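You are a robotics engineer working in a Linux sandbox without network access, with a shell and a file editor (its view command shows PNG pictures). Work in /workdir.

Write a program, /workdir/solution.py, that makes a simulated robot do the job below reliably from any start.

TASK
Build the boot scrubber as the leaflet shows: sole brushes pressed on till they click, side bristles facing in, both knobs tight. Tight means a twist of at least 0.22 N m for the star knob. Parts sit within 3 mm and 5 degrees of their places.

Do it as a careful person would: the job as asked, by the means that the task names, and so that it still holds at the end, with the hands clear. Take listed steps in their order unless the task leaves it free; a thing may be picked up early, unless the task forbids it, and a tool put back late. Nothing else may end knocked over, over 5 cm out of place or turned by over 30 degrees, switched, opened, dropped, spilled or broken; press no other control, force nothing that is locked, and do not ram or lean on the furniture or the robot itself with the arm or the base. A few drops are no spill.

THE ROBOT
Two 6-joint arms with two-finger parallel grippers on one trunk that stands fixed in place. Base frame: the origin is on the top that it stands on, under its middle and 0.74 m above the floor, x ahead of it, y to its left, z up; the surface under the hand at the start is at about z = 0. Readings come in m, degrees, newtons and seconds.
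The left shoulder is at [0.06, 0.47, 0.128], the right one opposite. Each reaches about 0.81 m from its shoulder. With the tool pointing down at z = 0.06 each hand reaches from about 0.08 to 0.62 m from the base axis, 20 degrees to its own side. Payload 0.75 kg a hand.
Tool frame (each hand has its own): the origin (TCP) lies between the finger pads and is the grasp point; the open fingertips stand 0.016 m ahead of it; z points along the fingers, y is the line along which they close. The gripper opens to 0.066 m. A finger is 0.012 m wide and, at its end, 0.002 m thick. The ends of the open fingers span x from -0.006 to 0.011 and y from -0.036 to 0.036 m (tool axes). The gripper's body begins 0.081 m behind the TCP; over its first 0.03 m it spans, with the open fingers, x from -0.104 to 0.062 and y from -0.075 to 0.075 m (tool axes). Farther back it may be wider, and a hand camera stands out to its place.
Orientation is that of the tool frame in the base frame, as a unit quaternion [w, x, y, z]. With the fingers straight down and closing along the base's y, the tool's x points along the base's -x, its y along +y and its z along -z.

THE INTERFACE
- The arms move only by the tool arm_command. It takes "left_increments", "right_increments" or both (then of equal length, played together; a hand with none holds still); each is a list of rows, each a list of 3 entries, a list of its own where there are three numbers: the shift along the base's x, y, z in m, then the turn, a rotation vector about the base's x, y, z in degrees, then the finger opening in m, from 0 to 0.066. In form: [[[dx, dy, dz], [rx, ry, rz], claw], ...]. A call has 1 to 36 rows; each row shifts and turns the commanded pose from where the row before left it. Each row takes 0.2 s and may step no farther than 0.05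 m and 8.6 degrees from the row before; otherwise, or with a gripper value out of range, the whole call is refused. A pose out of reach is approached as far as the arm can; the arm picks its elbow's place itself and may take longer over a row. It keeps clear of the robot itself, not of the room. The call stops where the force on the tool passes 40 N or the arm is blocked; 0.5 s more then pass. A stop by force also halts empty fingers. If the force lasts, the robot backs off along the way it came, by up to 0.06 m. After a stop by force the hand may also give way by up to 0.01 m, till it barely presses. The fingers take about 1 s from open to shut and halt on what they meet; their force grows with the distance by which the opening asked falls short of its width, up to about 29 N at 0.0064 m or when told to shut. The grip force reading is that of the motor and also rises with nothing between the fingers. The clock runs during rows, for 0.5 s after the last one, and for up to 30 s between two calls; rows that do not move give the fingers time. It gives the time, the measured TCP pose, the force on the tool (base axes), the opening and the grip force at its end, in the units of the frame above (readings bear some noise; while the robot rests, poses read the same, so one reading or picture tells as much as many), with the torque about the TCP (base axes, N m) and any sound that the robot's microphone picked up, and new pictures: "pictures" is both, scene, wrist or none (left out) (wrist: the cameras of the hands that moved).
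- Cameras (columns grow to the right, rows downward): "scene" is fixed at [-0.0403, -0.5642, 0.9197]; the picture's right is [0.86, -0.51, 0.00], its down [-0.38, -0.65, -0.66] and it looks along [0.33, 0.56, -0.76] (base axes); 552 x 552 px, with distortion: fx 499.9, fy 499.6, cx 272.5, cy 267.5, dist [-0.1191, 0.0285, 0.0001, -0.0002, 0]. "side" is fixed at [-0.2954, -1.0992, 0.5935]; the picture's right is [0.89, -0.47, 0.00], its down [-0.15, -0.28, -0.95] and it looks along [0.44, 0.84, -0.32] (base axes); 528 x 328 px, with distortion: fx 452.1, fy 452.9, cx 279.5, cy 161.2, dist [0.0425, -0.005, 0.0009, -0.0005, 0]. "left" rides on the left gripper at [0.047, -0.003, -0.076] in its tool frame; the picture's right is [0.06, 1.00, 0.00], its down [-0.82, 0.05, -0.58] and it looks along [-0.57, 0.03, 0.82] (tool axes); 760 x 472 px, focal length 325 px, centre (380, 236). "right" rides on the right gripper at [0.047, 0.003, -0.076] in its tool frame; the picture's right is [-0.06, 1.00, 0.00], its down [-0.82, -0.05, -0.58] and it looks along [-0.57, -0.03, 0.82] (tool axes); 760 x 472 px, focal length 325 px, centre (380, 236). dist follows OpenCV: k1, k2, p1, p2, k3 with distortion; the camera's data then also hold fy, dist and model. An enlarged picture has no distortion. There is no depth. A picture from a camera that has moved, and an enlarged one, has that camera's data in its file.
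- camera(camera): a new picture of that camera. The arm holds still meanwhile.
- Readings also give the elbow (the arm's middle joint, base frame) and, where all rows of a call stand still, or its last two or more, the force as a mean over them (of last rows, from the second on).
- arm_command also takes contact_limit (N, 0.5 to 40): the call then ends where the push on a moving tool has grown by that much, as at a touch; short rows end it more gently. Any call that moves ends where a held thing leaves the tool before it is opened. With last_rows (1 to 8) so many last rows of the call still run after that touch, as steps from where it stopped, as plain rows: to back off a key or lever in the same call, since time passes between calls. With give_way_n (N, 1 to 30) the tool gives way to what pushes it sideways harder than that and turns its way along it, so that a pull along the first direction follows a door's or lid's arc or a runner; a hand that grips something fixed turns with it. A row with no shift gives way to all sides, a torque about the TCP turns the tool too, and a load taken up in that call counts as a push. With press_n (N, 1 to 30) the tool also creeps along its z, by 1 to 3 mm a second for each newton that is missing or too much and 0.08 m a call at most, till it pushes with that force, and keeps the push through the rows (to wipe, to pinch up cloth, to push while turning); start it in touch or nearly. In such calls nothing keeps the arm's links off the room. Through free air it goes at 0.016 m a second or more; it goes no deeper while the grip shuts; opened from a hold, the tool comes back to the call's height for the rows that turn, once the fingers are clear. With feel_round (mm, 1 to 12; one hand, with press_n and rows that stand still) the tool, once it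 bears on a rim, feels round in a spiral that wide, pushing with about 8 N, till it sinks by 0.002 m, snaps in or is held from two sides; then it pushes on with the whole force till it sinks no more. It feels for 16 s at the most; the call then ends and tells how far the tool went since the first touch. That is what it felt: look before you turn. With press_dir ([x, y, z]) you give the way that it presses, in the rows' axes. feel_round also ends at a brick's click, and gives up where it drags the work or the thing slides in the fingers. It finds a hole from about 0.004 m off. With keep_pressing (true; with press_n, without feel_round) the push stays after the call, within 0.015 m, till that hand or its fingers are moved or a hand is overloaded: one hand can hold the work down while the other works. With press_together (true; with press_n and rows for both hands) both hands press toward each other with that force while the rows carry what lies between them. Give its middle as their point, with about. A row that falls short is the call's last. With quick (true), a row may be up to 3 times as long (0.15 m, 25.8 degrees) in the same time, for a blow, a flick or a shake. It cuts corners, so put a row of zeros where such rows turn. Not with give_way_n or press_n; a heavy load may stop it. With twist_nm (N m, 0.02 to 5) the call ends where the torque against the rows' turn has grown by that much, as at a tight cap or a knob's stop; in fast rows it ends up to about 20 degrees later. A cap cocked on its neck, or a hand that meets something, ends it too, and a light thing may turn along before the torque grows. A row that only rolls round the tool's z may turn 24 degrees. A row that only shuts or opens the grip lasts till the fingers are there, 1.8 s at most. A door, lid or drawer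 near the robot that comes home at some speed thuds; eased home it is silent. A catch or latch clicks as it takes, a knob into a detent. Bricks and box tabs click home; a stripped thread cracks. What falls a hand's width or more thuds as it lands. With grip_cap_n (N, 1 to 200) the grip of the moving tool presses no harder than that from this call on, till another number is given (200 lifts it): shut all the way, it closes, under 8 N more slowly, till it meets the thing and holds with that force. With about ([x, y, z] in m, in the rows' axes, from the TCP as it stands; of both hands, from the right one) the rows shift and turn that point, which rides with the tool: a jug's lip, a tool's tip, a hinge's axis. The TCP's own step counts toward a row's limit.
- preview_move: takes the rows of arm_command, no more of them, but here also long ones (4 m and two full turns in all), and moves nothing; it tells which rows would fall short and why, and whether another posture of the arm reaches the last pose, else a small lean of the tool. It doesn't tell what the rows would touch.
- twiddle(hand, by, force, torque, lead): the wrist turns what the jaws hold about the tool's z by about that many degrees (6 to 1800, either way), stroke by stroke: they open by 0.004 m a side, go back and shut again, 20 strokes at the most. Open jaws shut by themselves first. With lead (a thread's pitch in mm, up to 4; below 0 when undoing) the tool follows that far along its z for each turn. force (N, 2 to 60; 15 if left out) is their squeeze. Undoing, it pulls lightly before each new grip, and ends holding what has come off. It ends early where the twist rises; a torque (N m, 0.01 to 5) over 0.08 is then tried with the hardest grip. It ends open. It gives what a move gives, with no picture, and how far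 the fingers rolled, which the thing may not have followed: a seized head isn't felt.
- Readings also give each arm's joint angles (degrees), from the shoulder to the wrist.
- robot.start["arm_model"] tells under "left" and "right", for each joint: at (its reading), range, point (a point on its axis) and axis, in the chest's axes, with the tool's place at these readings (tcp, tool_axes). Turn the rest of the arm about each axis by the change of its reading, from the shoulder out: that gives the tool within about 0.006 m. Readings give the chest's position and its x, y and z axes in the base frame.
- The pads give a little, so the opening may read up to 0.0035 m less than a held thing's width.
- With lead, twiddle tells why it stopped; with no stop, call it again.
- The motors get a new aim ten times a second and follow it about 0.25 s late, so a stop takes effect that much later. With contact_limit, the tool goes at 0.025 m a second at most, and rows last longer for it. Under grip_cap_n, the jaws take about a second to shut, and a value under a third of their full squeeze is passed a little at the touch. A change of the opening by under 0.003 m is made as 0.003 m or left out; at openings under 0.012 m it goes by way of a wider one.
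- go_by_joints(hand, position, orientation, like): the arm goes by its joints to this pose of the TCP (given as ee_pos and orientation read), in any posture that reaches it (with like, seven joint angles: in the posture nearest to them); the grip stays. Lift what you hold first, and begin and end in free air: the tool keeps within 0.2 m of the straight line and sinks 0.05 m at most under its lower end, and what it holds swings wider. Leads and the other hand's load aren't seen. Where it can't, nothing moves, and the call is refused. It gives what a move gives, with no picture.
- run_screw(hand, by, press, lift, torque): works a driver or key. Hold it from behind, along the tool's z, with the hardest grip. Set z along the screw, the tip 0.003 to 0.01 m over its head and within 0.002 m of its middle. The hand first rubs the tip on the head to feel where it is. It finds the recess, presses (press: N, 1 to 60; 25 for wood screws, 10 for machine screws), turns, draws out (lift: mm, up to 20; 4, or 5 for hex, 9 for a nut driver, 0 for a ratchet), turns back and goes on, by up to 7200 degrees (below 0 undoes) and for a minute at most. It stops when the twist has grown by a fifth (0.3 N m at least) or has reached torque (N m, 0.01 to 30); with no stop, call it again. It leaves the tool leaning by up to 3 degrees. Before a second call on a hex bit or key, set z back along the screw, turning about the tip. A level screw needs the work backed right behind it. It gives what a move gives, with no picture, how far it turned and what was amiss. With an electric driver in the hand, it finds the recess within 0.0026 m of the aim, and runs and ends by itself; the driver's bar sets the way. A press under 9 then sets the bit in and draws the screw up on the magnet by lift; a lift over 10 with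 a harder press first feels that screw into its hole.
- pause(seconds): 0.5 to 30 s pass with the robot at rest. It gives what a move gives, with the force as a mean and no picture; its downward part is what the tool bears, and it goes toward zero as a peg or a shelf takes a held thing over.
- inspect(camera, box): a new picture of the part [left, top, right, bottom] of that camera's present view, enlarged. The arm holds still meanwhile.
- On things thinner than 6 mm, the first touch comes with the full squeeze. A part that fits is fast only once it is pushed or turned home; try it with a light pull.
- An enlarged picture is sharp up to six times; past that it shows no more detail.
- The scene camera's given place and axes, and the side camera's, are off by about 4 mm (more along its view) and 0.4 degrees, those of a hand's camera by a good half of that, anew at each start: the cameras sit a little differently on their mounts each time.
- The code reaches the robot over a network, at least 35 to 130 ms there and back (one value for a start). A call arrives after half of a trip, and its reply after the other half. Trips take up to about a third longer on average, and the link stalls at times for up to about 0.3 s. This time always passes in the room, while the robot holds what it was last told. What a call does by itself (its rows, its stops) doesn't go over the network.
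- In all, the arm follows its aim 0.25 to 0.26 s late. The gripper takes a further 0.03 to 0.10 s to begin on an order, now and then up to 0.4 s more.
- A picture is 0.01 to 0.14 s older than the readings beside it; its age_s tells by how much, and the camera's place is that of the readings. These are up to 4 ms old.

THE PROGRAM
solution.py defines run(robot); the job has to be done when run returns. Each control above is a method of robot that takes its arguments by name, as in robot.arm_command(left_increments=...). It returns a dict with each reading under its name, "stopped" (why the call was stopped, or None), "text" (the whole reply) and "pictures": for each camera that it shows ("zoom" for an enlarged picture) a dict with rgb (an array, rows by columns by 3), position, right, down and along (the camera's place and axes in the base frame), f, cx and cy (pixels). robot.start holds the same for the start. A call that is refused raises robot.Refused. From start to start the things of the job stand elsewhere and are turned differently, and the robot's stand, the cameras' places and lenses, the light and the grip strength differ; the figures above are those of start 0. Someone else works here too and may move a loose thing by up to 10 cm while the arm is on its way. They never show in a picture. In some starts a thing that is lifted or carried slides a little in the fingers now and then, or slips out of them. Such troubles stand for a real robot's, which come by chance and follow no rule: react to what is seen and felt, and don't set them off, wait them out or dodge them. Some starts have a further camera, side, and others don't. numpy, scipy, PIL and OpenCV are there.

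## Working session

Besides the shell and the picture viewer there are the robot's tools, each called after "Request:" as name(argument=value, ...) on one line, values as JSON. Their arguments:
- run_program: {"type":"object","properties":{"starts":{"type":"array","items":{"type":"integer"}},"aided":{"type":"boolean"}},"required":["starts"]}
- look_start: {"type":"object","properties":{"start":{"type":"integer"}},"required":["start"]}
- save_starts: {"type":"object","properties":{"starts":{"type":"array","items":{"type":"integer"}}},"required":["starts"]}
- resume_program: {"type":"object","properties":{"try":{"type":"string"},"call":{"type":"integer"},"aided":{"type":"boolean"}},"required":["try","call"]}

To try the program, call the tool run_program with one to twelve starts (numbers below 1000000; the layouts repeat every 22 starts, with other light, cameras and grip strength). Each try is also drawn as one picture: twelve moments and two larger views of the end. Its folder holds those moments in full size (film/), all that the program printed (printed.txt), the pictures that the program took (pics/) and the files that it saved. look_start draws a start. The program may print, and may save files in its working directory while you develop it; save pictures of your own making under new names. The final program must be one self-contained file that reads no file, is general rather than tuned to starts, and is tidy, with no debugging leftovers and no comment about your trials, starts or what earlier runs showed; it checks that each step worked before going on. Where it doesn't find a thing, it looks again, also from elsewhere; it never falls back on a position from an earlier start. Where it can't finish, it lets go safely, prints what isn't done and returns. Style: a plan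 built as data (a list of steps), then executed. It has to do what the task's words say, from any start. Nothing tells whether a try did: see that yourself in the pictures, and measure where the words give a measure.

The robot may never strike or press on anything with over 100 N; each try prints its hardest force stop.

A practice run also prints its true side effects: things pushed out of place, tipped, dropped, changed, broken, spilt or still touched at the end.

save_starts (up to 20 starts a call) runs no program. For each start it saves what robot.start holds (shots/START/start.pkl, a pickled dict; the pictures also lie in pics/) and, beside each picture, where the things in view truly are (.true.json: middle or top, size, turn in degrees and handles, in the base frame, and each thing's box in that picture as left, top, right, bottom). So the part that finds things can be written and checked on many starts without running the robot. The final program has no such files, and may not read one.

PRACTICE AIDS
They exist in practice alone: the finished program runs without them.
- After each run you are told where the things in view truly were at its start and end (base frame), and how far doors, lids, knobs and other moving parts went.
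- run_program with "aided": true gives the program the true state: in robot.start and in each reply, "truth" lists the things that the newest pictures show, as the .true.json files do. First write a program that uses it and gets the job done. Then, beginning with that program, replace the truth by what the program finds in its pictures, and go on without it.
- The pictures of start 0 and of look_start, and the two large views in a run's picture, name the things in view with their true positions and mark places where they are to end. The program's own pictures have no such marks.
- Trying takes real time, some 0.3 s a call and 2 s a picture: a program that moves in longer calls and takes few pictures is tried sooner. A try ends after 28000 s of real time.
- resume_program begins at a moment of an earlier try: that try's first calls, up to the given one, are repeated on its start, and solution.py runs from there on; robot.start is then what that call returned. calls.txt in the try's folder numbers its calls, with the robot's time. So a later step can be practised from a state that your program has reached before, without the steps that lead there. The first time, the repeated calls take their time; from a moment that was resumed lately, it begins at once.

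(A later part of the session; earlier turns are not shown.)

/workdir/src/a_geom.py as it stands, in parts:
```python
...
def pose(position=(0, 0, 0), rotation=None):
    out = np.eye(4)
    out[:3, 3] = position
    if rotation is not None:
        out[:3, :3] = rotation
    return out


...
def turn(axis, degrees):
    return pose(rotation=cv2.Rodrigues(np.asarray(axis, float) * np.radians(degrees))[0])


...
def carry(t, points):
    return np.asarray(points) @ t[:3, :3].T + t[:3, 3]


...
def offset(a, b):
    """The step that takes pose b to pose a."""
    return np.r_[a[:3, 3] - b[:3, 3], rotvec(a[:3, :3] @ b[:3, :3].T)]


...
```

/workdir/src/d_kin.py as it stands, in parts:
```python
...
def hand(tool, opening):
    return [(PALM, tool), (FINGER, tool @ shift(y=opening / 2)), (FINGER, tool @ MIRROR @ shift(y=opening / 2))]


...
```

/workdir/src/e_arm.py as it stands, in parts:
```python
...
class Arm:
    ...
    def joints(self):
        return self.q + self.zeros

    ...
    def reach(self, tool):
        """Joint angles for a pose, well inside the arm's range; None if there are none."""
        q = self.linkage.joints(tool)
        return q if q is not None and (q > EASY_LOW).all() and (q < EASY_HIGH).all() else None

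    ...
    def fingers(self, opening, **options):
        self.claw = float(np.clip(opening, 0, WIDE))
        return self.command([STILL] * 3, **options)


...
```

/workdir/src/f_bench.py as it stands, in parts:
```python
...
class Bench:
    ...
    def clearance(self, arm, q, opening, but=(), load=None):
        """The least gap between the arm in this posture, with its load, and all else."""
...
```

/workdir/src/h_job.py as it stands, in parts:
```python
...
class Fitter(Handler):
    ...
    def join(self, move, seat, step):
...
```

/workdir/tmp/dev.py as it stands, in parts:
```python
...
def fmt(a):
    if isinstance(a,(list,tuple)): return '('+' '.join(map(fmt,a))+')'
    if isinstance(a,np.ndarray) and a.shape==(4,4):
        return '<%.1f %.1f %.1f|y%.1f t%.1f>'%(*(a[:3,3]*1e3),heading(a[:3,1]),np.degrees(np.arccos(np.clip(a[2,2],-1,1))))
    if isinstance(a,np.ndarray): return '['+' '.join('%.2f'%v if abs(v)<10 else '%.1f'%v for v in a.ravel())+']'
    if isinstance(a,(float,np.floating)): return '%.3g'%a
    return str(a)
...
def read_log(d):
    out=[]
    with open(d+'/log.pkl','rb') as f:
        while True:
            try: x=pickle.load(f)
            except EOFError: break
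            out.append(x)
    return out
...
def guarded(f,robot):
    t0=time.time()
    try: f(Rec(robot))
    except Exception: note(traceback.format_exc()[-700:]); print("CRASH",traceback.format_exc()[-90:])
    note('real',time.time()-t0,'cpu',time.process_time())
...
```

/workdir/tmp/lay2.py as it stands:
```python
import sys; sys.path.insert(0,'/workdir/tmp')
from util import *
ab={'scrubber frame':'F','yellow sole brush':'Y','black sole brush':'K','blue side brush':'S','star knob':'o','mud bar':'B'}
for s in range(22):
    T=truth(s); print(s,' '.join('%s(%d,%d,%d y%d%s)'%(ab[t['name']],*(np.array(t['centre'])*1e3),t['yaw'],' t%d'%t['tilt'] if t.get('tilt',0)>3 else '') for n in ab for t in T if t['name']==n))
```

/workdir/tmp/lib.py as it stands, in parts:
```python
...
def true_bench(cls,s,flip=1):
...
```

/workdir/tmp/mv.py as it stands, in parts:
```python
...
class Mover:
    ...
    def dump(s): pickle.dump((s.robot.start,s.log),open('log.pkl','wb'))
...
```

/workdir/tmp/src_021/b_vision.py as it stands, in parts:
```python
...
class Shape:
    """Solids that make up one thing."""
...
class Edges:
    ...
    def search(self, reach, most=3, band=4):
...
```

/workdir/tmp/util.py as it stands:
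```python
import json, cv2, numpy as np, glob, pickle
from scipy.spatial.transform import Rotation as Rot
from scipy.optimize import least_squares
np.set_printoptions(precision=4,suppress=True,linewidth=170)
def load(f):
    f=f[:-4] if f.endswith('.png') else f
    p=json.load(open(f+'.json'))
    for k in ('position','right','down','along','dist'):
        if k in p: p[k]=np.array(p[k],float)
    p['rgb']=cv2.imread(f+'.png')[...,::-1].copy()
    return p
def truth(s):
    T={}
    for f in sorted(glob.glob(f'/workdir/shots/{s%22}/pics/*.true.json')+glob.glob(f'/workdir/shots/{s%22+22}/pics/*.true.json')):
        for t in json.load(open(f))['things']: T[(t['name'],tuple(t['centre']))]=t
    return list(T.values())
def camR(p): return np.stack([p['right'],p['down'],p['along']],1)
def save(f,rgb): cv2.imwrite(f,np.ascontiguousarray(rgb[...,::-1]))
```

```bash
cd /workdir; ls runs | tail -12; cat tmp/sm.sh tmp/show.sh tmp/brief.sh; python tmp/lay2.py | cut -c1-220; sed -n 222,264p src/b_vision.py
```

```text
019_start5
020_start0
020_start13
020_start5
021_start0
022_start13
023_start13
024_start5
025_start1
025_start12
025_start3
025_start9
#!/bin/bash
# one-line-per-event summary of runs
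for d in /workdir/runs/$1_*; do echo "== $(basename $d) $(tail -1 $d/dbg.txt)"; grep -E "SETBACK|trouble|Trace|Error|noway|REFUSED" $d/dbg.txt | sed 's/stopped in row [0-9]* (\(left\|right\) hand): //g; s/; the commanded pose.*//g' | cut -c1-110 | head -${2:-8}; done
#!/bin/bash
# show.sh dir lo hi [exclude] [width]
awk -F: -v a=$2 -v b=$3 '$1+0>=a && $1+0<=b' /workdir/runs/$1/dbg.txt | grep -vE "cand|${4:-zzzz}" | sed 's/stopped in row [0-9]* (\(left\|right\) hand): //g; s/; the commanded pose is now the measured one//g' | cut -c1-${5:-170}
#!/bin/bash
# brief.sh dir pattern
grep -E "$2" /workdir/runs/$1/dbg.txt | grep -v cand | sed 's/stopped in row [0-9]* (\(left\|right\) hand): //g; s/; the commanded pose is now the measured one//g' | cut -c1-${3:-150}
0 F(295,108,61 y-92) Y(364,505,17 y84 t92) K(284,353,31 y-94) K(288,417,31 y-94) S(326,-104,32 y-91 t5) S(194,-197,33 y106) o(276,293,23 y-114) o(548,401,15 y140) B(443,147,38 y-89)
1 F(310,108,61 y-86) Y(288,285,31 y-90) K(234,342,25 y-85 t92) K(290,430,25 y-103 t92) S(307,-105,33 y-88) S(213,-187,32 y91 t6) o(613,391,15 y-70) o(265,513,15 y86) B(477,151,38 y-85)
2 F(318,105,61 y-92) Y(250,276,31 y-90) K(524,440,17 y87 t92) K(231,363,25 y122 t92) S(186,-106,33 y-83) S(197,-193,33 y-83) o(299,507,15 y-51) o(410,301,23 y-153) B(469,143,38 y-88)
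3 F(279,106,61 y-88) Y(317,287,31 y-92) K(326,371,25 y-113 t92) K(361,497,21 y89 t92) S(338,-109,33 y-78) S(356,-195,33 y-78) o(506,386,16 y-92 t65) o(474,335,23 y-16) B(466,134,38 y-74)
4 F(271,124,61 y-90) Y(290,291,31 y-90) K(241,366,25 y-91 t92) K(288,501,21 y108 t92) S(316,-100,33 y-83) S(326,-187,33 y-83) o(546,396,15 y73) o(450,496,15 y-155) B(441,79,38 y-83)
5 F(280,112,61 y-89) Y(290,291,31 y-90) K(290,355,31 y-90) K(276,447,24 y103 t86) S(266,-102,33 y-100) S(251,-189,33 y-100) o(404,413,23 y113) o(499,492,15 y-62) B(478,145,38 y-93)
6 F(254,112,61 y-19) Y(246,300,31 y-93) K(249,364,31 y-93) K(294,479,22 y87 t93) S(421,-107,32 y86 t6) S(307,-187,33 y-99) o(560,380,15 y-39) o(462,216,15 y74) B(483,63,38 y-93)
7 F(216,93,61 y180) Y(492,344,17 y177 t92) K(472,492,17 y105 t92) K(244,386,25 y73 t92) S(292,-100,33 y58) S(232,-186,33 y-111) o(360,347,23 y-72) o(293,285,23 y-149) B(433,9,38 y-79)
8 F(302,108,61 y-89) Y(471,411,21 y0 t102) K(332,299,25 y104 t92) K(289,487,21 y118 t89) S(407,-126,33 y-91) S(309,-216,32 y87 t6) o(412,525,15 y75) o(477,170,15 y-102) B(477,44,38 y-105)
9 F(213,99,61 y-9) Y(290,291,31 y-90) K(290,355,31 y-90) K(338,478,22 y64 t92) S(368,-80,33 y-98) S(219,-198,33 y64) o(183,489,15 y16) o(494,307,15 y131) B(452,75,38 y-60)
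10 F(276,116,61 y-93) Y(290,291,31 y-90) K(290,355,31 y-90) K(314,480,22 y62 t89) S(447,-144,25 y-25) S(172,-158,32 y122 t6) o(502,379,15 y-153 t180) o(421,512,15 y67) B(481,74,38 y-88)
11 F(278,113,61 y-96) Y(300,336,25 y-86 t92) K(256,450,25 y152 t92) K(487,483,24 y50 t97) S(399,-145,30 y102 t4) S(171,-175,33 y85) o(447,250,15 y-168) o(456,404,23 y-173) B(443,99,38 y-98)
12 F(213,124,61 y4) Y(181,287,25 y-88 t92) K(362,503,17 y84 t92) K(297,351,25 y-172 t92) S(296,-94,33 y-87) S(300,-182,33 y-87) o(417,210,15 y-43) o(512,359,15 y170) B(417,74,38 y-88)
13 F(241,103,61 y-178) Y(272,264,31 y-89) K(351,328,25 y81 t92) K(280,487,17 y-63 t92) S(345,-88,33 y-88) S(319,-196,33 y-90) o(512,342,15 y9) o(397,406,23 y-7) B(441,121,38 y-87)
14 F(324,114,61 y-90) Y(295,312,31 y-78) K(351,389,25 y96 t92) K(298,484,23 y94 t97) S(157,-129,33 y56) S(346,-205,32 y116 t6) o(483,422,15 y-1) o(471,337,15 y-58) B(473,95,38 y-87)
15 F(269,97,61 y0) Y(513,424,17 y-31 t92) K(288,494,17 y-113 t92) K(255,389,31 y-87) S(394,-90,33 y-89) S(395,-178,33 y-89) o(199,322,23 y-144) o(490,284,15 y-69) B(451,108,38 y-78)
16 F(273,129,61 y-178) Y(287,358,25 y-34 t92) K(520,489,17 y-87 t92) K(441,375,25 y-90 t92) S(332,-69,33 y-91) S(141,-93,32 y77 t6) o(427,309,23 y-113) o(493,311,15 y169) B(472,53,38 y-71)
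17 F(271,109,61 y90) Y(308,511,17 y101 t92) K(326,334,25 y113 t92) K(295,410,31 y-85) S(459,-119,25 y159) S(257,-203,33 y-77) o(501,429,15 y92 t180) o(493,287,15 y88) B(448,128,38 y-90)
18 F(231,118,61 y-3) Y(260,276,31 y-88) K(179,328,25 y-91 t92) K(390,336,25 y-171 t92) S(184,-65,33 y90) S(467,-216,25 y90) o(201,492,15 y-60) o(437,491,15 y-124) B(424,12,38 y-105)
19 F(260,136,61 y-178) Y(518,495,17 y96 t92) K(290,355,31 y-90) K(269,446,23 y91 t109) S(408,-143,25 y-19) S(204,-173,33 y-59) o(468,255,15 y77) o(538,343,15 y-55) B(448,97,38 y-75)
20 F(292,118,61 y-90) Y(268,291,31 y-86) K(263,355,31 y-86) K(278,485,21 y94 t93) S(295,-146,33 y154) S(126,-196,32 y-74 t6) o(471,465,15 y-83 t180) o(465,213,15 y-1) B(453,68,38 y-100)
21 F(246,139,61 y-175) Y(442,487,22 y108 t92) K(290,355,31 y-90) K(302,517,17 y106 t92) S(280,-76,33 y-76) S(302,-162,33 y-76) o(523,440,15 y54) o(488,289,15 y-147) B(444,106,38 y-92)
        points, steps, left, right, sharp, paint, ragged = shape.outline
        to_eye = carry(inv(place), eye) - points
        sees_left, sees_right = (left * to_eye).sum(1) > 0, (right * to_eye).sum(1) > 0
        depth, pixels = (carry(place, points) - eye) @ view.camera[:3, 2], view.project(carry(place, points))
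        along = view.project(carry(place, points + steps)) - pixels
        outward = view.project(carry(place, points + 0.5 * MM * unit(left + right))) - pixels
        normals = unit(along) @ [[0, 1], [-1, 0]]
        normals *= np.sign((outward * normals).sum(1))[:, None]
        index = np.flatnonzero(((sees_left ^ sees_right) | (sees_left & sees_right & sharp)) & (depth > 0.01) &
                               view.shows(pixels + 3 * normals) & view.shows(pixels - 3 * normals))
        rays = view.rays(np.vstack([pixels[index] + side * normals[index] for side in (0, -1, 1)]))
        sight, seen = (v.reshape(3, -1) for v in cast([(shape, place), *others], eye, rays))
        keep = (sight[0] > depth[index] - 0.5 * MM) & (seen[1] == paint[index])
        keep &= (ragged[index] < FUZZY) | (seen[1] != seen[2])
        self.index, self.inner, self.outer = index[keep], seen[1][keep], seen[2][keep]
        self.points, self.pixels, self.normals = points[self.index], pixels[self.index], normals[self.index]
        self.fuzzy = (ragged[self.index] >= FUZZY) & (self.inner != BLACK)
        self.ragged = (ragged * view.f / depth)[self.index]
        self.share = np.minimum(1.0, np.linalg.norm(along[self.index], axis=1) / 6)
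        self.search(reach)

    def search(self, reach, most=3, band=4):
        view, count = self.view, len(self.index)
        self.found, self.score = np.zeros((count, most)), np.zeros((count, most))
        if not count:
            return
        places = np.arange(-reach - band, reach + band + 1)
        lines = self.pixels[:, None] + places[:, None] * self.normals[:, None]
        side = (self.normals @ [[0, 1], [-1, 0]])[:, None]
        tone = sum(pick(view.tone, lines + k * side) for k in (-2, -1, 0, 1, 2)) / 5
        suits = np.zeros(lines.shape[:2])
        for paint in np.unique(self.inner):
            own = self.inner == paint
            suits[own] = sum(pick(view.paints[paint], lines[own] + k * side[own]) for k in (-3, 0, 3)) / 3
        fading = np.maximum(-np.gradient(cv2.GaussianBlur(suits, (7, 1), 1.5), axis=1), 0)
        slope = np.where(self.fuzzy[:, None], fading, np.linalg.norm(np.gradient(tone, axis=1), axis=2))
        contrast = slope / np.where(self.fuzzy[:, None], 1.0, tone.mean(2) + 0.25)
        total, k = np.cumsum(suits, axis=1), np.arange(band + 1, len(places) - band)
        inside, outside = (total[:, k - 2] - total[:, k - band - 1]) / (band - 1), (total[:, k + band] - total[:, k + 1]) / (band - 1)
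        alike = (self.inner == self.outer)[:, None]
        gate = np.where(alike, 0.5 * np.minimum(inside, outside), np.maximum(inside - outside, 0.25 * inside))
        peak = (slope[:, k] >= slope[:, k - 1]) & (slope[:, k] > slope[:, k + 1])
        score = peak * gate * ramp(contrast[:, k], 0.015, 0.09) * view.shows(lines[:, k])
```

```bash
cd /workdir; grep -n "would meet\|out of reach\|REFUSED" runs/025_start9/dbg.txt | cut -c1-420 | head -12; cat tmp/t23.py; cat tmp/lib.py
```

```text
446:516:1140 REFUSED in step
import sys,time,io; sys.path.insert(0,'/workdir/tmp')
from dev import *
import dev; dev.LOG=io.StringIO()
S=[s.seats[k] for s,k in zip(PLAN,(0,1,0,0,1,0,1,0))]
for s in map(int,sys.argv[1:]):
    b=true_bench(Handler,s,1 if s%2 else -1); out=[]
    order=[0,3,4,7,1,2,5,6]; seats=list(S)
    if np.linalg.norm((b.frame.place@S[4])[:3,3]-b.right.linkage.shoulder)<np.linalg.norm((b.frame.place@S[5])[:3,3]-b.right.linkage.shoulder): seats[4],seats[5]=S[5],S[4]
    for i,seat,rise in zip(order,seats,[s.rise*MM for s in PLAN]):
        t=b.parts[i]; o=t.kind.name[:2]+':'
        if t.place is None: out.append(o+'?'); continue
        goals=[(b.frame.place@seat@tw,0) for tw in t.kind.twins]; t0=time.time()
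        for k in range(4):
            m=b.plan(t,t.place,t.kind.fitting,goals,rise)
            if m: o+=m.arm.side[0].upper(); break
            m=b.plan_stage(t,goals,rise)
            if not m: o+='FAIL'; break
            t.place=t.kind.settled(m.target); o+='%s(%.0f,%.0f,%.0f)'%(m.arm.side[0],*t.middle[:2]*100,carry(t.place,t.kind.shape.corners)[:,2].min()*1e3)
        if time.time()-t0>3: o+='[%.0fs]'%(time.time()-t0)
        t.seat=seat; t.place=b.frame.place@seat
        if t.kind is KNOB:
            pl=raised(t.place,.007); m=b.plan(t,pl,KNOB.fitting,[(pl,0)],0,lift=0); o+="+"+(m.arm.side[0] if m else "FAIL")
        out.append(o)
    print(s,' '.join(out),flush=True)
import sys,glob; sys.path.insert(0,'/workdir/tmp')
from util import *
for _f in sorted(glob.glob('/workdir/src/*.py')): exec(compile(open(_f).read(),_f,'exec'))
def campose(p):
    return pose(p['position'],Rotation.from_matrix(camR(p)).as_matrix())
def draw(view,things,edges=None,scale=1,img=None,col=(255,0,255)):
    im=cv2.resize(view.rgb,None,fx=scale,fy=scale,interpolation=cv2.INTER_CUBIC) if img is None else img
    for i,(sh,pl) in enumerate(things):
        e=Edges(view,sh,pl,[t for j,t in enumerate(things) if j!=i],reach=3)
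        m=e.pull(np.zeros(len(e.index)),1.0)[2]
        for p,mm in zip(e.pixels,m): cv2.circle(im,tuple((((p+.5)*scale-.5)*16).astype(int).tolist()),14,col if mm>.1 else (255,255,0),-1,cv2.LINE_AA,4)
    return im
def tile(ims,cols):
    h=max(i.shape[0] for i in ims); w=max(i.shape[1] for i in ims); rows=(len(ims)+cols-1)//cols
    M=np.zeros((rows*h,cols*w,3),np.uint8)
    for k,i in enumerate(ims): M[(k//cols)*h:(k//cols)*h+i.shape[0],(k%cols)*w:(k%cols)*w+i.shape[1]]=i
    return M
def fitcam(v,things,reaches=(40,20,10,5,4)):
    for reach in reaches:
        es=[Edges(v,sh,pl,[t for j,t in enumerate(things) if j!=i],reach=reach) for i,(sh,pl) in enumerate(things)]
        cam=v.camera
        for blur in np.geomspace(reach/2,max(reach/8,0.6),6):
            mv=lambda c: np.concatenate([e.moved(pl,c) for e,(sh,pl) in zip(es,things)])
            m=mv(cam); J=np.stack([(mv(nudged(cam,1e-5*d))-m)/1e-5 for d in np.eye(6)],1)
            pl_=[e.pull(e.moved(pl,cam),blur) for e,(sh,pl) in zip(es,things)]
            g=np.concatenate([p[0] for p in pl_]); w=np.concatenate([p[1] for p in pl_])
            if reach>10: w=w*np.concatenate([e.inner!=e.outer for e in es])
            H=J.T@(w[:,None]*J)+np.diag([1/.01**2]*3+[1/.05**2]*3)
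            cam=nudged(cam,np.linalg.solve(H,J.T@(w*g)))
        v.camera=cam
    return np.mean(np.concatenate([p[2] for p in pl_])>.1),np.linalg.inv(H)
PAL=np.array([[0,200,0],[200,130,70],[255,255,0],[0,60,255],[255,0,255],[60,90,90]],np.float32)
def paintpic(v): return np.clip(sum(p[...,None]*c for p,c in zip(v.paints,PAL)),0,255).astype(np.uint8)
def views9(s):
    D=pickle.load(open(f'/workdir/tmp/v9_{s}.pkl','rb')); V=[]
    for d in D['views']:
        v=View(d,d['camera'],table_colour(d['rgb']) if 0 else D['white']['scene'] if d['slack'][0]==.3 else D['white']['left'] if d['camera'][1,3]>-0.0 else D['white']['right'],d['slack']); v.blind=d['blind']; V.append(v)
    D['V']=V
    return D
def crop(v,centre,rad,things=(),size=380,wire=False):
    c=v.project(np.array(centre)); r=rad*v.f/np.linalg.norm(v.camera[:3,3]-centre); k=size/(2*r)
    M=np.array([[k,0,size/2-k*c[0]],[0,k,size/2-k*c[1]]]); im=cv2.warpAffine(v.rgb,M,(size,size),flags=cv2.INTER_CUBIC)
    im=np.clip(255*(im/255.)**.7,0,255).astype(np.uint8)
    for i,(sh,pl) in enumerate(things):
        e=Edges(v,sh,pl,[t for j,t in enumerate(things) if j!=i],reach=3)
        m=e.pull(np.zeros(len(e.index)),1.0)[2]
        for p,mm in zip(e.pixels,m): cv2.circle(im,tuple(((p*k+M[:,2])*16).astype(int).tolist()),14,(255,0,255) if mm>.1 else (255,255,0),-1,cv2.LINE_AA,4)
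    return im
def true_bench(cls,s,flip=1):
    class R: start=pickle.load(open(f'/workdir/shots/{s}/start.pkl','rb'))
    b=cls(R)
    for t in truth(s):
        n,c,yaw,tilt=t['name'],np.array(t['centre']),t['yaw'],t.get('tilt',0)
        th={'scrubber frame':[b.frame],'sole brush board':[b.board]}.get(n) or [p for p in b.parts if p.kind.name in n and p.place is None]
        if not th: continue
        th=th[0]; k=th.kind; R_=turn(Z,yaw)
        if k is FRAME: R_=turn(Z,yaw)
        if 'sole brush' in k.name and tilt>45: R_=R_@turn(Y,92*flip)
        if k is KNOB: R_=R_@turn(X,tilt)
        th.place=pose(c)@R_@pose(-k.shape.middle)
        if k is FRAME: th.place[2,3]=0
        if k is BAR: b.holder.place=th.place@at(z=-8)
    if b.board.place is None:
        u=[p for p in b.parts if 'sole' in p.kind.name and p.place is not None and p.place[2,2]>.9]
        b.board.place=at(335,352)@turn(Z,-90)
    for a in b.arms.values():
        a.q=a.reach(PARKED[a.side]); a.reading=a.linkage.tool(a.q)
    return b
```

```bash
cd /workdir; cat > tmp/t40.py <<'E'
import sys; sys.path.insert(0,'/workdir/tmp')
from dev import *
L=read_log('/workdir/runs/025_start9')
for n,x in enumerate(L[1:],1):
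    t=x[2].get('text','')
    if 'reach' in t or 'body' in t:
        print(n,x[0],x[2].get('stopped'),[l for l in t.split('\n') if 'reach' in l or 'body' in l][0][:500])
        print([k for k in x[2] if not k.startswith(('left','right','chest'))])
E
python tmp/t40.py | head -8; tmp/show.sh 025_start9 480 520 'seek|frame|route' 200 | head -50
```

```text
456 arm_command None left hand out of reach, approached as far as the arm can: row 1 (row 1: the arm would meet the robot's body; short by 0.01 m and 2.0 degrees)
['stopped', 'text', 'time', 'pictures']
457 arm_command None left hand out of reach, approached as far as the arm can: row 3 (row 3: the arm would meet the robot's body; short by 0.004 m and 1.0 degrees)
['stopped', 'text', 'time', 'pictures']
458 arm_command None left hand out of reach, approached as far as the arm can: row 3 (row 3: the arm would meet the robot's body; short by 0.006 m and 1.0 degrees)
['stopped', 'text', 'time', 'pictures']
469 arm_command None left hand out of reach, approached as far as the arm can: row 9 (row 9: the arm would meet the robot's body; short by 0.006 m and 5.0 degrees)
['stopped', 'text', 'time', 'pictures']
483:1085 ground 0 [-1.79 -1.74 -1.71 -1.71] <182.8 490.0 0.6|y106.4 t4.0>
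483:1085 plan star knob 6
483:1085 stage 1 17296
483:1085 plan star knob 45 0.9 left <3.8 -0.0 31.2|y90.0 t155.0> <305.0 355.0 8.0|y75.0 t0.0> 0.058 0.047
485:1088 pre <182.7 490.0 0.3|y106.5 t4.1> (0.886 0.638 0.877) [-0.11 -0.01 -0.26 0.04 -0.03 0.14]
488:1092 at grip [50.8 -22.2 -58.4 -75.8 18.7 237.0] [2.80 0.50 0.10]
488:1092 SETBACK the fingers didn't get round the star knob
491:1098 KEPT 7 step
498:1106 ground 0 [-3.79 -3.78 -3.75 -3.73] <182.0 487.6 0.4|y106.6 t3.3>
498:1106 plan star knob 5
498:1106 stage 1 17300
498:1106 plan star knob 45 1.8 left <5.5 -3.2 29.4|y60.0 t135.0> <305.0 400.0 8.0|y75.0 t0.0> 0.062 0.051
500:1111 pre <182.1 488.8 -0.0|y106.2 t3.3> (0.867 0.718 0.724) [0.06 1.22 -0.43 -0.01 0.05 -0.43]
503:1118 at grip [81.5 -41.5 -31.9 19.6 -2.45 64.5] [3.80 0.50 -0.80]
503:1118 SETBACK the fingers didn't get round the star knob
506:1126 KEPT 7 step
513:1133 ground 0 [0.03 0.05 0.06 0.12] <183.8 488.9 0.5|y106.6 t2.4>
513:1133 plan star knob 5
513:1133 stage 1 17292
513:1133 plan star knob 45 1.7 left <5.5 -3.2 29.4|y60.0 t135.0> <290.0 400.0 8.0|y105.0 t0.0> 0.062 0.051
514:1138    ! arm_command the force on the tool passed its limit at 64 N (the readings are from after the stop) the force on the tool passed its limit at 64 N (the readings are from after the stop) (s
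514:1138 SETBACK the left arm was stopped: the force on the tool passed its limit at 64 N (the readings are from after the stop)
516:1140 REFUSED in step
517:1144 real 1.01e+03 cpu 118
```

```bash
cd /workdir; cat > tmp/t41.py <<'E'
import sys; sys.path.insert(0,'/workdir/tmp')
from dev import *
b=true_bench(Handler,9); arm=b.left
k=min([p for p in b.parts if p.kind is KNOB],key=lambda p:p.place[0,3])
print(fmt(k.place), fmt(arm.linkage.shoulder))
out=[]
for az in range(0,360,15):
  for slant in (0,10,20,30,40,50):
    for d in ([0] if slant==0 else range(0,360,30)):
        R=turn(turn(Z,d)[:3,0],slant)@turn(Z,az)@DOWN
        tool=pose(carry(k.place,[0,0,.023]))@R@at(z=5-16)
        q=arm.linkage.joints(tool)
        if q is None or (q<JOINT_LOW+2).any() or (q>JOINT_HIGH-2).any(): continue
        body=arm.body(q,.05)
        g=[BASE.gap(body[0][1],carry(p,s.probes),.06) for s,p in body[2:]]
        u=min(UPPER_LINK.gap(body[1][1],carry(p,s.probes),.06) for s,p in body[3:])
        c=b.clearance(arm,q,.05,(k,))
        out.append((az,slant,d,q,g,u,c,tool))
print(len(out))
ok=[o for o in out if o[6]>0.0]
print(len(ok), sum(arm.reach(o[7]) is not None for o in ok))
ok.sort(key=lambda o:-min(o[4]+[o[5]]))
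for o in ok[:25]: print(o[:3],fmt(o[3]),fmt(np.array(o[4])*1e3),'%.0f %.0f'%(o[5]*1e3,o[6]*1e3), 'lean %.0f'%np.degrees(np.arcsin(o[7][2,1])))
pickle.dump(ok,open('/workdir/tmp/g9.pkl','wb'))
E
python tmp/t41.py
```

```text
<183.0 489.0 0.9|y106.0 t0.0> [0.06 0.47 0.13]
1313
297 291
(240, 40, 60) [11.5 1.29 142.2 -12.2 75.4 -101.2] [60.0 48.6 28.8 24.1] 60 2 lean -40
(60, 40, 60) [11.5 1.29 142.2 -12.2 75.4 78.8] [60.0 49.8 24.1 26.0] 60 2 lean 40
(240, 50, 30) [30.7 5.67 144.8 -22.6 76.7 -74.3] [60.0 38.3 32.1 23.7] 60 1 lean -42
(255, 40, 60) [11.5 1.29 142.2 -12.2 75.4 -86.2] [60.0 50.5 33.6 22.9] 60 1 lean -38
(225, 40, 30) [27.4 -3.36 148.3 -21.4 71.6 -94.1] [60.0 30.3 27.1 22.9] 52 2 lean -38
(225, 40, 60) [11.5 1.29 142.2 -12.2 75.4 -116.2] [60.0 60.0 23.3 22.2] 60 2 lean -38
(45, 40, 30) [27.4 -3.36 148.3 -21.4 71.6 85.9] [60.0 31.4 22.2 23.5] 52 2 lean 38
(210, 40, 30) [27.4 -3.36 148.3 -21.4 71.6 -109.1] [60.0 39.8 20.7 24.1] 52 1 lean -40
(270, 40, 60) [11.5 1.29 142.2 -12.2 75.4 -71.2] [60.0 50.6 37.3 20.7] 60 3 lean -34
(240, 40, 30) [27.4 -3.36 148.3 -21.4 71.6 -79.1] [60.0 26.5 33.0 20.7] 53 4 lean -34
(45, 40, 60) [11.5 1.29 142.2 -12.2 75.4 63.8] [60.0 60.0 22.9 20.2] 60 2 lean 38
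(60, 30, 60) [9.00 -7.48 146.6 -11.0 69.6 75.5] [60.0 36.1 20.0 28.3] 60 6 lean 30
(270, 30, 90) [-4.71 -5.39 144.2 -2.48 71.1 -93.3] [60.0 41.6 37.9 20.0] 60 6 lean -30
(240, 30, 60) [9.00 -7.48 146.6 -11.0 69.6 -104.5] [60.0 34.7 31.1 20.0] 60 6 lean -30
(210, 30, 30) [22.4 -12.4 151.6 -19.4 66.6 -115.7] [60.0 22.7 21.5 20.0] 39 6 lean -30
(60, 40, 30) [27.4 -3.36 148.3 -21.4 71.6 100.9] [60.0 27.1 19.4 30.0] 54 2 lean 34
(90, 40, 60) [11.5 1.29 142.2 -12.2 75.4 108.8] [60.0 50.5 19.4 36.0] 60 2 lean 34
(240, 40, 90) [-4.16 3.32 139.3 -2.74 77.3 -122.6] [60.0 60.0 27.7 19.4] 60 1 lean -34
(45, 30, 60) [9.00 -7.48 146.6 -11.0 69.6 60.5] [60.0 48.5 19.1 23.0] 60 6 lean 29
(285, 30, 90) [-4.71 -5.39 144.2 -2.48 71.1 -78.3] [60.0 43.4 39.7 19.1] 60 5 lean -29
(255, 30, 60) [9.00 -7.48 146.6 -11.0 69.6 -89.5] [60.0 32.5 35.9 19.1] 60 6 lean -29
(225, 30, 30) [22.4 -12.4 151.6 -19.4 66.6 -100.7] [60.0 22.9 27.8 19.1] 40 6 lean -29
(75, 30, 60) [9.00 -7.48 146.6 -11.0 69.6 90.5] [60.0 32.6 18.6 33.8] 60 5 lean 29
(255, 30, 90) [-4.71 -5.39 144.2 -2.48 71.1 -108.3] [60.0 41.6 34.6 18.6] 60 5 lean -29
(225, 30, 60) [9.00 -7.48 146.6 -11.0 69.6 -119.5] [60.0 46.8 25.5 18.6] 60 5 lean -29
```

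```bash
cd /workdir; cat tmp/stub_full.py; cat > solution.py <<'E'
import sys; sys.path.insert(0,'/workdir/tmp')
from dev import *
def go(robot):
    arm=Arm(robot,'left'); out=[]
    ok=pickle.load(open('/workdir/tmp/g9.pkl','rb'))
    for opening in (0.066,0.045):
        arm.fingers(opening)
        for o in ok[::2] if opening>.06 else ok[::3]:
            tool=o[7]; back=tool@at(z=-50)
            high=pose((0.05,0,0.1))@back
            rows=[offset(high,arm.reading),offset(back,high),offset(tool,back)]
            r=robot.preview_move(left_increments=[[x[:3].tolist(),np.degrees(x[3:]).tolist(),opening] for x in rows])
            out.append((o,opening,r['text']))
    pickle.dump(out,open('/workdir/tmp/prev9.pkl','wb')) if 0 else pickle.dump(out,open('prev9.pkl','wb'))
    print(list(r.keys()))
def run(robot): guarded(go,robot)
E
```

```text
import sys; sys.path.insert(0,'/workdir/tmp')
from dev import *
import lib
_co=Fitter.carry_out
def co(self,step):
    keep(self,step=PLAN.index(step)); _co(self,step)
Fitter.carry_out=co
def run(robot): guarded(lib.run,robot)
```

Request:
run_program(starts=[9])

```text
start 9: the program ran to its end; ended at 13 s after 250 calls; force stops 0; side effects: none; picture: runs/026_start9/film.png
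truly, at the start (base frame, m): scrubber frame middle [0.213, 0.099, 0.061], turned -9.0 degrees; mud bar middle [0.452, 0.075, 0.038], turned -60.0 degrees; blue side brush middle [0.368, -0.08, 0.033], turned -98.0 degrees; blue side brush middle [0.219, -0.198, 0.033], turned 64.0 degrees; black sole brush middle [0.29, 0.355, 0.031], turned -90.0 degrees; yellow sole brush middle [0.29, 0.291, 0.031], turned -90.0 degrees; black sole brush middle [0.338, 0.478, 0.022], turned 64.0 degrees; star knob middle [0.183, 0.489, 0.015], turned 16.0 degrees; star knob middle [0.494, 0.307, 0.015], turned 131.0 degrees; yellow glove cap middle [0.4, -0.385, 0.036], turned -90.0 degrees; short tube middle [0.475, -0.385, 0.052], turned -90.0 degrees; long tube middle [0.475, -0.311, 0.082], turned -90.0 degrees; orange boot nozzle middle [0.383, -0.311, 0.048], turned -90.0 degrees; blower unit middle [0.316, -0.6, 0.043], turned -90.0 degrees; cover board middle [0.36, -0.348, 0.012], turned -90.0 degrees; sole brush board middle [0.33, 0.355, 0.004], turned -90.0 degrees
truly, at the end (base frame, m): scrubber frame middle [0.213, 0.099, 0.061], turned -9.0 degrees; mud bar middle [0.452, 0.075, 0.038], turned -60.0 degrees; blue side brush middle [0.368, -0.08, 0.033], turned -98.0 degrees; blue side brush middle [0.219, -0.198, 0.033], turned 64.0 degrees; black sole brush middle [0.29, 0.355, 0.031], turned -90.0 degrees; yellow sole brush middle [0.29, 0.291, 0.031], turned -90.0 degrees; black sole brush middle [0.338, 0.478, 0.022], turned 64.0 degrees; star knob middle [0.183, 0.489, 0.015], turned 16.0 degrees; star knob middle [0.494, 0.307, 0.015], turned 131.0 degrees; yellow glove cap middle [0.4, -0.385, 0.036], turned -90.0 degrees; short tube middle [0.475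, -0.385, 0.052], turned -90.0 degrees; long tube middle [0.475, -0.311, 0.082], turned -90.0 degrees; orange boot nozzle middle [0.383, -0.311, 0.048], turned -90.0 degrees; blower unit middle [0.316, -0.6, 0.043], turned -90.0 degrees; cover board middle [0.36, -0.348, 0.012], turned -90.0 degrees; sole brush board middle [0.33, 0.355, 0.004], turned -90.0 degrees
['stopped', 'text', 'left hand would fall short', 'pictures']
```

```bash
cd /workdir; cp tmp/stub_full.py solution.py; cat > tmp/t42.py <<'E'
import sys,re; sys.path.insert(0,'/workdir/tmp')
from dev import *
D=pickle.load(open('/workdir/runs/026_start9/prev9.pkl','rb'))
import collections
print(collections.Counter(re.sub(r'[\d.]+ (m|deg)','# ',t)[:260] for o,op,t in D).most_common(8))
b=true_bench(Handler,9); arm=b.left
rows=[]
for o,op,t in D:
    body=arm.body(o[3],op)
    g=[BASE.gap(body[0][1],carry(p,s.probes),.06)*1e3 for s,p in body[3:]]
    bad='body' in t
    rows.append((op,bad,g[0],min(g[1:]),o[:3]))
for op in (.066,.045):
  for bad in (True,False):
    r=[x for x in rows if x[0]==op and x[1]==bad]
    r.sort(key=lambda x:min(x[2:4])*(-1 if bad else 1))
    print(op,bad,len(r),' '.join('(%.0f %.0f)'%x[2:4] for x in r[:22]))
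E
python tmp/t42.py
```

```text
[("left hand would fall short: row 2, 3 (row 2: the arm would meet the robot's body; short by #  and # rees; no clear posture reaches the last pose from here)", 116), ("left hand would fall short: row 3 (row 3: the arm would meet the robot's body; short by #  and # rees; no clear posture reaches the last pose from here)", 79), ('every row is in reach', 18), ('left hand would fall short: row 1, 2, 3 (row 1: joint 6 at its end (1 is at the shoulder); short by #  and # rees; another posture of the arm reaches the last pose)', 3), ("left hand would fall short: row 3 (row 3: the arm would meet the robot's body; short by #  and # rees; no clear posture reaches the last pose from here; it does with the tool turned by [20.0, 15.0, -16.0] degrees about the base axes)", 2), ("left hand would fall short: row 3 (row 3: the arm would meet the robot's body; short by #  and # rees; no clear posture reaches the last pose from here; it does with the tool turned by [-15.0, 0.0, 2.0] degrees about the base axes)", 2), ("left hand would fall short: row 3 (row 3: the arm would meet the robot's body; short by #  and # rees; no clear posture reaches the last pose from here; it does with the tool turned by [-11.0, 10.0, 2.0] degrees about the base axes)", 2), ("left hand would fall short: row 3 (row 3: the arm would meet the robot's body; short by #  and # rees; no clear posture reaches the last pose from here; it does with the tool turned by [-10.0, 10.0, 5.0] degrees about the base axes)", 2)]
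0.066 True 133 (49 29) (31 27) (30 27) (60 25) (38 25) (37 23) (51 23) (48 23) (33 23) (23 24) (42 23) (47 22) (33 22) (51 22) (53 21) (34 21) (48 20) (39 19) (60 19) (22 18) (21 18) (27 18)
0.066 False 16 (11 1) (1 15) (41 5) (60 6) (60 7) (45 8) (9 9) (28 11) (15 11) (54 12) (60 13) (37 14) (25 16) (40 16) (51 16) (22 16)
0.045 True 93 (49 22) (50 21) (31 21) (26 19) (42 19) (27 18) (48 18) (23 18) (47 17) (51 17) (39 16) (40 16) (48 15) (56 15) (15 15) (22 15) (24 15) (60 15) (49 15) (15 14) (37 14) (33 14)
0.045 False 6 (30 6) (45 6) (42 10) (28 10) (54 11) (60 12)
```

```bash
cd /workdir; cat >> tmp/t42.py <<'E'
print()
for o,op,t in D:
    if t.startswith('every'): print(op,o[:3],fmt(o[3]),'x',fmt(o[7][:3,0]),'z',fmt(o[7][:3,2]))
print()
for o,op,t in D:
    m=re.search(r'row 3 \(row 3.*short by ([\d.]+) m and ([\d.]+)',t)
    if m and float(m[1])<.006: print(op,o[:3],m[1],m[2],fmt(o[3]),'x',fmt(o[7][:3,0]),'z',fmt(o[7][:3,2]))
E
python tmp/t42.py | tail -n +6 | cut -c1-150 | head -60
```

```text
0.066 (195, 40, 90) [-4.16 3.32 139.3 -2.74 77.3 -167.6] x [0.74 0.26 -0.62] z [-0.64 0.00 -0.77]
0.066 (195, 30, 90) [-4.71 -5.39 144.2 -2.48 71.1 -168.3] x [0.84 0.26 -0.48] z [-0.50 -0.00 -0.87]
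0.066 (195, 40, 30) [27.4 -3.36 148.3 -21.4 71.6 -124.1] x [0.94 0.31 -0.17] z [-0.32 0.56 -0.77]
0.066 (195, 40, 60) [11.5 1.29 142.2 -12.2 75.4 -146.2] x [0.82 0.34 -0.45] z [-0.56 0.32 -0.77]
0.066 (0, 20, 120) [-16.5 -15.0 149.8 5.06 64.8 -19.4] x [-0.95 0.03 0.30] z [-0.30 -0.17 -0.94]
0.066 (165, 40, 90) [-4.16 3.32 139.3 -2.74 77.3 162.4] x [0.74 -0.26 -0.62] z [-0.64 0.00 -0.77]
0.066 (195, 50, 60) [13.3 9.82 138.0 -12.9 81.2 -143.9] x [0.75 0.39 -0.54] z [-0.66 0.38 -0.64]
0.066 (165, 30, 90) [-4.71 -5.39 144.2 -2.48 71.1 161.7] x [0.84 -0.26 -0.48] z [-0.50 0.00 -0.87]
0.066 (0, 30, 60) [9.00 -7.48 146.6 -11.0 69.6 15.5] x [-0.90 -0.06 0.43] z [-0.43 0.25 -0.87]
0.066 (0, 40, 60) [11.5 1.29 142.2 -12.2 75.4 18.8] x [-0.82 -0.10 0.56] z [-0.56 0.32 -0.77]
0.066 (0, 40, 30) [27.4 -3.36 148.3 -21.4 71.6 40.9] x [-0.94 -0.10 0.32] z [-0.32 0.56 -0.77]
0.066 (195, 20, 90) [-5.51 -14.5 149.3 -2.07 65.1 -169.3] x [0.91 0.26 -0.33] z [-0.34 -0.00 -0.94]
0.045 (150, 50, 90) [-3.78 11.7 134.8 -2.91 83.5 147.9] x [0.56 -0.50 -0.66] z [-0.77 0.00 -0.64]
0.045 (165, 40, 90) [-4.16 3.32 139.3 -2.74 77.3 162.4] x [0.74 -0.26 -0.62] z [-0.64 0.00 -0.77]
0.045 (165, 30, 90) [-4.71 -5.39 144.2 -2.48 71.1 161.7] x [0.84 -0.26 -0.48] z [-0.50 0.00 -0.87]
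0.045 (150, 30, 90) [-4.71 -5.39 144.2 -2.48 71.1 146.7] x [0.75 -0.50 -0.43] z [-0.50 0.00 -0.87]
0.045 (0, 30, 60) [9.00 -7.48 146.6 -11.0 69.6 15.5] x [-0.90 -0.06 0.43] z [-0.43 0.25 -0.87]
0.045 (0, 30, 30) [22.4 -12.4 151.6 -19.4 66.6 34.3] x [-0.97 -0.06 0.25] z [-0.25 0.43 -0.87]

0.066 (0, 10, 90) 0.005 0.0 [-6.72 -24.1 154.5 -1.35 59.5 -5.93] x [-0.98 -0.00 0.17] z [-0.17 0.00 -0.98]
0.045 (210, 40, 60) 0.003 0.0 [11.5 1.29 142.2 -12.2 75.4 -131.2] x [0.76 0.56 -0.32] z [-0.56 0.32 -0.77]
0.045 (210, 40, 90) 0.005 0.0 [-4.16 3.32 139.3 -2.74 77.3 -152.6] x [0.66 0.50 -0.56] z [-0.64 -0.00 -0.77]
0.045 (15, 40, 60) 0.003 0.0 [11.5 1.29 142.2 -12.2 75.4 33.8] x [-0.82 -0.34 0.45] z [-0.56 0.32 -0.77]
0.045 (0, 10, 120) 0.003 0.0 [-13.5 -24.5 154.8 3.29 59.3 -15.4] x [-0.99 0.01 0.15] z [-0.15 -0.09 -0.98]
```

```bash
cd /workdir; cat > tmp/t43.py <<'E'
import sys,re; sys.path.insert(0,'/workdir/tmp')
from dev import *
D=pickle.load(open('/workdir/runs/026_start9/prev9.pkl','rb'))
b=true_bench(Handler,9); arm=b.left
S=[]
for o,op,t in D:
    if 'joint' in t: continue
    S.append((o[7],op,'3 (' in t)); S.append((o[7]@at(z=-50),op,'row 2' in t))
bad=np.array([s[2] for s in S]); print(len(S),bad.sum())
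def pts(tool,op): return np.vstack([carry(p,s.probes) for s,p in hand(tool,op)])-[.06,.47,0]
def best(g):
    o=np.sort(g); e=[((g<th)!=bad).sum() for th in o]; return min(e),o[int(np.argmin(e))]*1e3
res=[]
for name,opf in (('own',lambda op:op),('wide',lambda op:.066),('shut',lambda op:0.0)):
    PP=[pts(t,opf(op)) for t,op,_ in S]
    PP=[p[np.hypot(p[:,0],p[:,1])<.2] for p in PP]
    for r0,r1,h in [(r0,r1,h) for r0 in (105,) for r1 in (55,70,85,105) for h in (12,30,45,60,79,100,130,160)]:
        sh=Shape([rod(0,0,r0,(0,12),sides=24),rod(0,0,r0,(12,h+.1),taper=r1/r0,sides=24),rod(0,0,55,(0,163))])
        g=np.array([sh.gap(np.eye(4),p,.08) if len(p) else .08 for p in PP]); res.append((*best(g),name,r0,r1,h))
for r in sorted(res)[:8]: print(r)
# hand as a segment along y at depth z, versus cylinder
res=[]
for zc in (10,0,-10,-20,-30,-45,-60,-80):
  for hw in (0,20,33,45,60,75):
    for h in (12,40,80,120,160):
        g=[]
        for t,op,_ in S:
            p=carry(t,np.array([(0,y,zc) for y in np.linspace(-hw,hw,7)])*MM)-[.06,.47,0]
            g.append(np.hypot(np.maximum(np.hypot(p[:,0],p[:,1])-.1,-1),np.maximum(p[:,2]-h*MM,0)).min())
        res.append((*best(np.array(g)),zc,hw,h))
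for r in sorted(res)[:6]: print(r)
E
python tmp/t43.py
```

```text
488 343
(np.int64(35), np.float64(4.139860076523546), 'own', 105, 105, 79)
(np.int64(37), np.float64(15.21007013842722), 'own', 105, 85, 130)
(np.int64(39), np.float64(15.774372134871387), 'own', 105, 85, 100)
(np.int64(39), np.float64(20.507665242049736), 'own', 105, 70, 130)
(np.int64(40), np.float64(22.31580597524327), 'own', 105, 85, 79)
(np.int64(41), np.float64(3.202710416693941), 'own', 105, 105, 100)
(np.int64(41), np.float64(23.387677178787786), 'own', 105, 55, 160)
(np.int64(43), np.float64(-0.7083225505624263), 'own', 105, 105, 130)
(np.int64(47), np.float64(30.857213191019905), 0, 20, 80)
(np.int64(48), np.float64(30.881389278119563), -10, 20, 120)
(np.int64(48), np.float64(30.881389278119563), -10, 20, 160)
(np.int64(48), np.float64(34.63768221221646), -10, 20, 80)
(np.int64(49), np.float64(26.640348411191088), 0, 20, 120)
(np.int64(49), np.float64(26.640348411191088), 0, 20, 160)
```

```bash
cd /workdir; cat > tmp/t44.py <<'E'
import sys,re; sys.path.insert(0,'/workdir/tmp')
from dev import *
from scipy.optimize import differential_evolution
D=pickle.load(open('/workdir/runs/026_start9/prev9.pkl','rb'))
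S=[]
for o,op,t in D:
    if 'joint' in t: continue
    S.append((o[7],op,'3 (' in t)); S.append((o[7]@at(z=-50),op,'row 2' in t))
bad=np.array([s[2] for s in S]); T=np.array([s[0] for s in S]); OP=np.array([s[1] for s in S])
def gaps(x,box):
    R,H,rr,y1,z1,y2,z2,r2,hx,k=x
    out=[]
    for (y,z,r) in ((y1,z1,0),(y2,z2,r2)):
      for s in (-1,1):
        for sx in (-1,1):
          loc=np.c_[np.full(len(T),sx*hx),s*(y+k*(OP*1e3-66)/2),np.full(len(T),z)]
          p=np.einsum('nij,nj->ni',T[:,:3,:3],loc)+T[:,:3,3]*1e3-[60,470,0]
          d=np.hypot(np.maximum(np.abs(p[:,0])-R,0),np.maximum(np.abs(p[:,1])-R,0)) if box else np.maximum(np.hypot(p[:,0],p[:,1])-R,0)
          out.append(np.hypot(d,np.maximum(p[:,2]-H,0))-rr-r)
    return np.min(out,0)
for box in (0,1):
    f=lambda x: np.mean(1/(1+np.exp(np.clip(np.where(bad,-1,1)*gaps(x,box)/1.0,-30,30))))
    r=differential_evolution(f,[(0,120),(0,160),(0,130),(0,80),(-40,20),(0,90),(-120,-30),(-20,30),(0,30),(0,1)],seed=1,maxiter=300,tol=1e-4)
    print(box,r.x.round(1),r.fun,((gaps(r.x,box)<0)!=bad).sum())
E
python tmp/t44.py
```

```text
0 [  1.1  44.6 118.2  32.    9.6  50.9 -49.6  28.2   6.6   1. ] 0.07956621530072394 35
1 [  67.3  122.2   39.9   38.2    7.2   67.4 -109.    30.    12.4    0.9] 0.046929920278676714 16
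```

```bash
cd /workdir; cat > tmp/t40.py <<'E'
import sys; sys.path.insert(0,'/workdir/tmp')
from dev import *
import collections,re
for d in sys.argv[1:]:
  L=read_log('/workdir/runs/'+d); c=collections.Counter()
  for n,x in enumerate(L[1:],1):
    for l in x[2].get('text','').split('\n'):
        if l and not re.match(r'(left|right)_|chest|time|picture|stops so',l) and x[0] not in('inspect','camera'): c[re.sub(r'-?[\d.]+','#',l)[:110]]+=1
  print(d,c.most_common(12))
E
python tmp/t40.py 025_start1 025_start3 025_start12
```

```text
025_start1 [("left joints allow a turn about the tool's z of: [#, #]", 352), ("right joints allow a turn about the tool's z of: [#, #]", 73), ('heard: snap', 4), ('stopped in row # (left hand): the torque grew by the amount asked; the commanded pose is now the measured one', 2), ('heard: pop', 1)]
025_start3 [("left joints allow a turn about the tool's z of: [#, #]", 343), ("right joints allow a turn about the tool's z of: [#, #]", 57), ('the left tool went since the first touch: [#, #, #]', 3), ('heard: snap', 3), ('stopped in row # (left hand): it sank and bears again, or is held from two sides; the commanded pose is now th', 3), ('stopped in row # (left hand): the torque grew by the amount asked; the commanded pose is now the measured one', 2)]
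025_start12 [("left joints allow a turn about the tool's z of: [#, #]", 326), ("right joints allow a turn about the tool's z of: [#, #]", 62), ('heard: snap', 3), ('stopped in row # (left hand): the torque grew by the amount asked; the commanded pose is now the measured one', 1)]
```

```bash
cd /workdir; grep -n -B6 -A8 "heard: pop" runs/025_start1/dbg.txt | cut -c1-170
```

```text
189-187:408 over [-0.01 -0.29 18.1 -0.04 -0.14 -0.11]
190-188:410 lower 5 [0.39 -0.01 5.06 -0.03 -0.16 -0.16] [0.60 0.60 0.30] 0.0311
191-190:414 press 16 [0.65 -0.10 0.19 -0.58 -0.44 -0.00] [-1.90 3.60 16.6] ()
192-191:416    ! arm_command None heard: snap (heard)
193-191:416 press 30 [0.71 0.27 -1.59 -1.55 -1.20 0.17] [-4.10 5.60 32.6] (snap)
194-192:419 eased [0.53 0.39 -1.29 -1.88 -1.45 0.18] [4.30 -6.80 -2.70] (snap)
195:193:420    ! arm_command None heard: pop (heard)
196-193:420 let go <329.6 54.4 6.2|y-175.9 t2.4> [2.30 -2.30 0.40] (snap pop)
197-194:422    ! arm_command None heard: snap (heard)
198-195:423 in step [0.05 -1.49 -0.10 -0.01 -0.11 0.09]
199-195:423 route 3 1
200-201:442 measure (0.853 0.83 0.84) [1.06 -1.07 1.48 -0.12 -0.20 -0.24] (0.765 0.764 0.765) [-0.49 -0.22 3.45 -1.00 2.78 -0.49]
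201-201:442 SEAT black sole brush 0.787 [-0.68 0.41 -0.07 0.03 0.91 -0.07]
202-201:442 KEPT 3 step
203-202:442 frame 0.758 [-0.02 -0.08 0.00 -0.01 0.01 -0.00]
```

```bash
cd /workdir; grep -c "heard: snap" runs/0{1,2}*/dbg.txt | grep -v ":0" | tr '\n' ' '; echo; grep -E "heard: " runs/0*/dbg.txt | grep -v "heard: snap (" | sed 's/stopped in row.*heard/../' | cut -c1-130 | head -30
```

```text
runs/011_start3/dbg.txt:3 runs/013_start5/dbg.txt:1 runs/018_start14/dbg.txt:1 runs/020_start0/dbg.txt:2 runs/020_start13/dbg.txt:3 runs/020_start5/dbg.txt:3 runs/025_start1/dbg.txt:4 runs/025_start12/dbg.txt:3 runs/025_start3/dbg.txt:3 runs/025_start9/dbg.txt:3 
runs/011_start3/dbg.txt:63:160    ! arm_command ..', 'stopped in row 3 (left hand)']
runs/011_start3/dbg.txt:65:163    ! arm_command None heard: pop ['heard']
runs/011_start3/dbg.txt:72:184    ! arm_command ..', 'stopped in row 3 (left hand)']
runs/011_start3/dbg.txt:74:187    ! arm_command None heard: pop ['heard']
runs/011_start3/dbg.txt:92:235    ! arm_command None heard: snap ['heard']
runs/013_start5/dbg.txt:70:178    ! arm_command .. stopped in row 3 (left hand))
runs/013_start5/dbg.txt:76:189    ! arm_command None heard: pop (heard)
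runs/013_start5/dbg.txt:158:416    ! arm_command .. stopped in row 5 (left hand))
runs/025_start1/dbg.txt:193:420    ! arm_command None heard: pop (heard)
runs/025_start3/dbg.txt:73:174    ! arm_command .. stopped in row 3 (left hand))
runs/025_start3/dbg.txt:128:281    ! arm_command .. stopped in row 3 (left hand))
```

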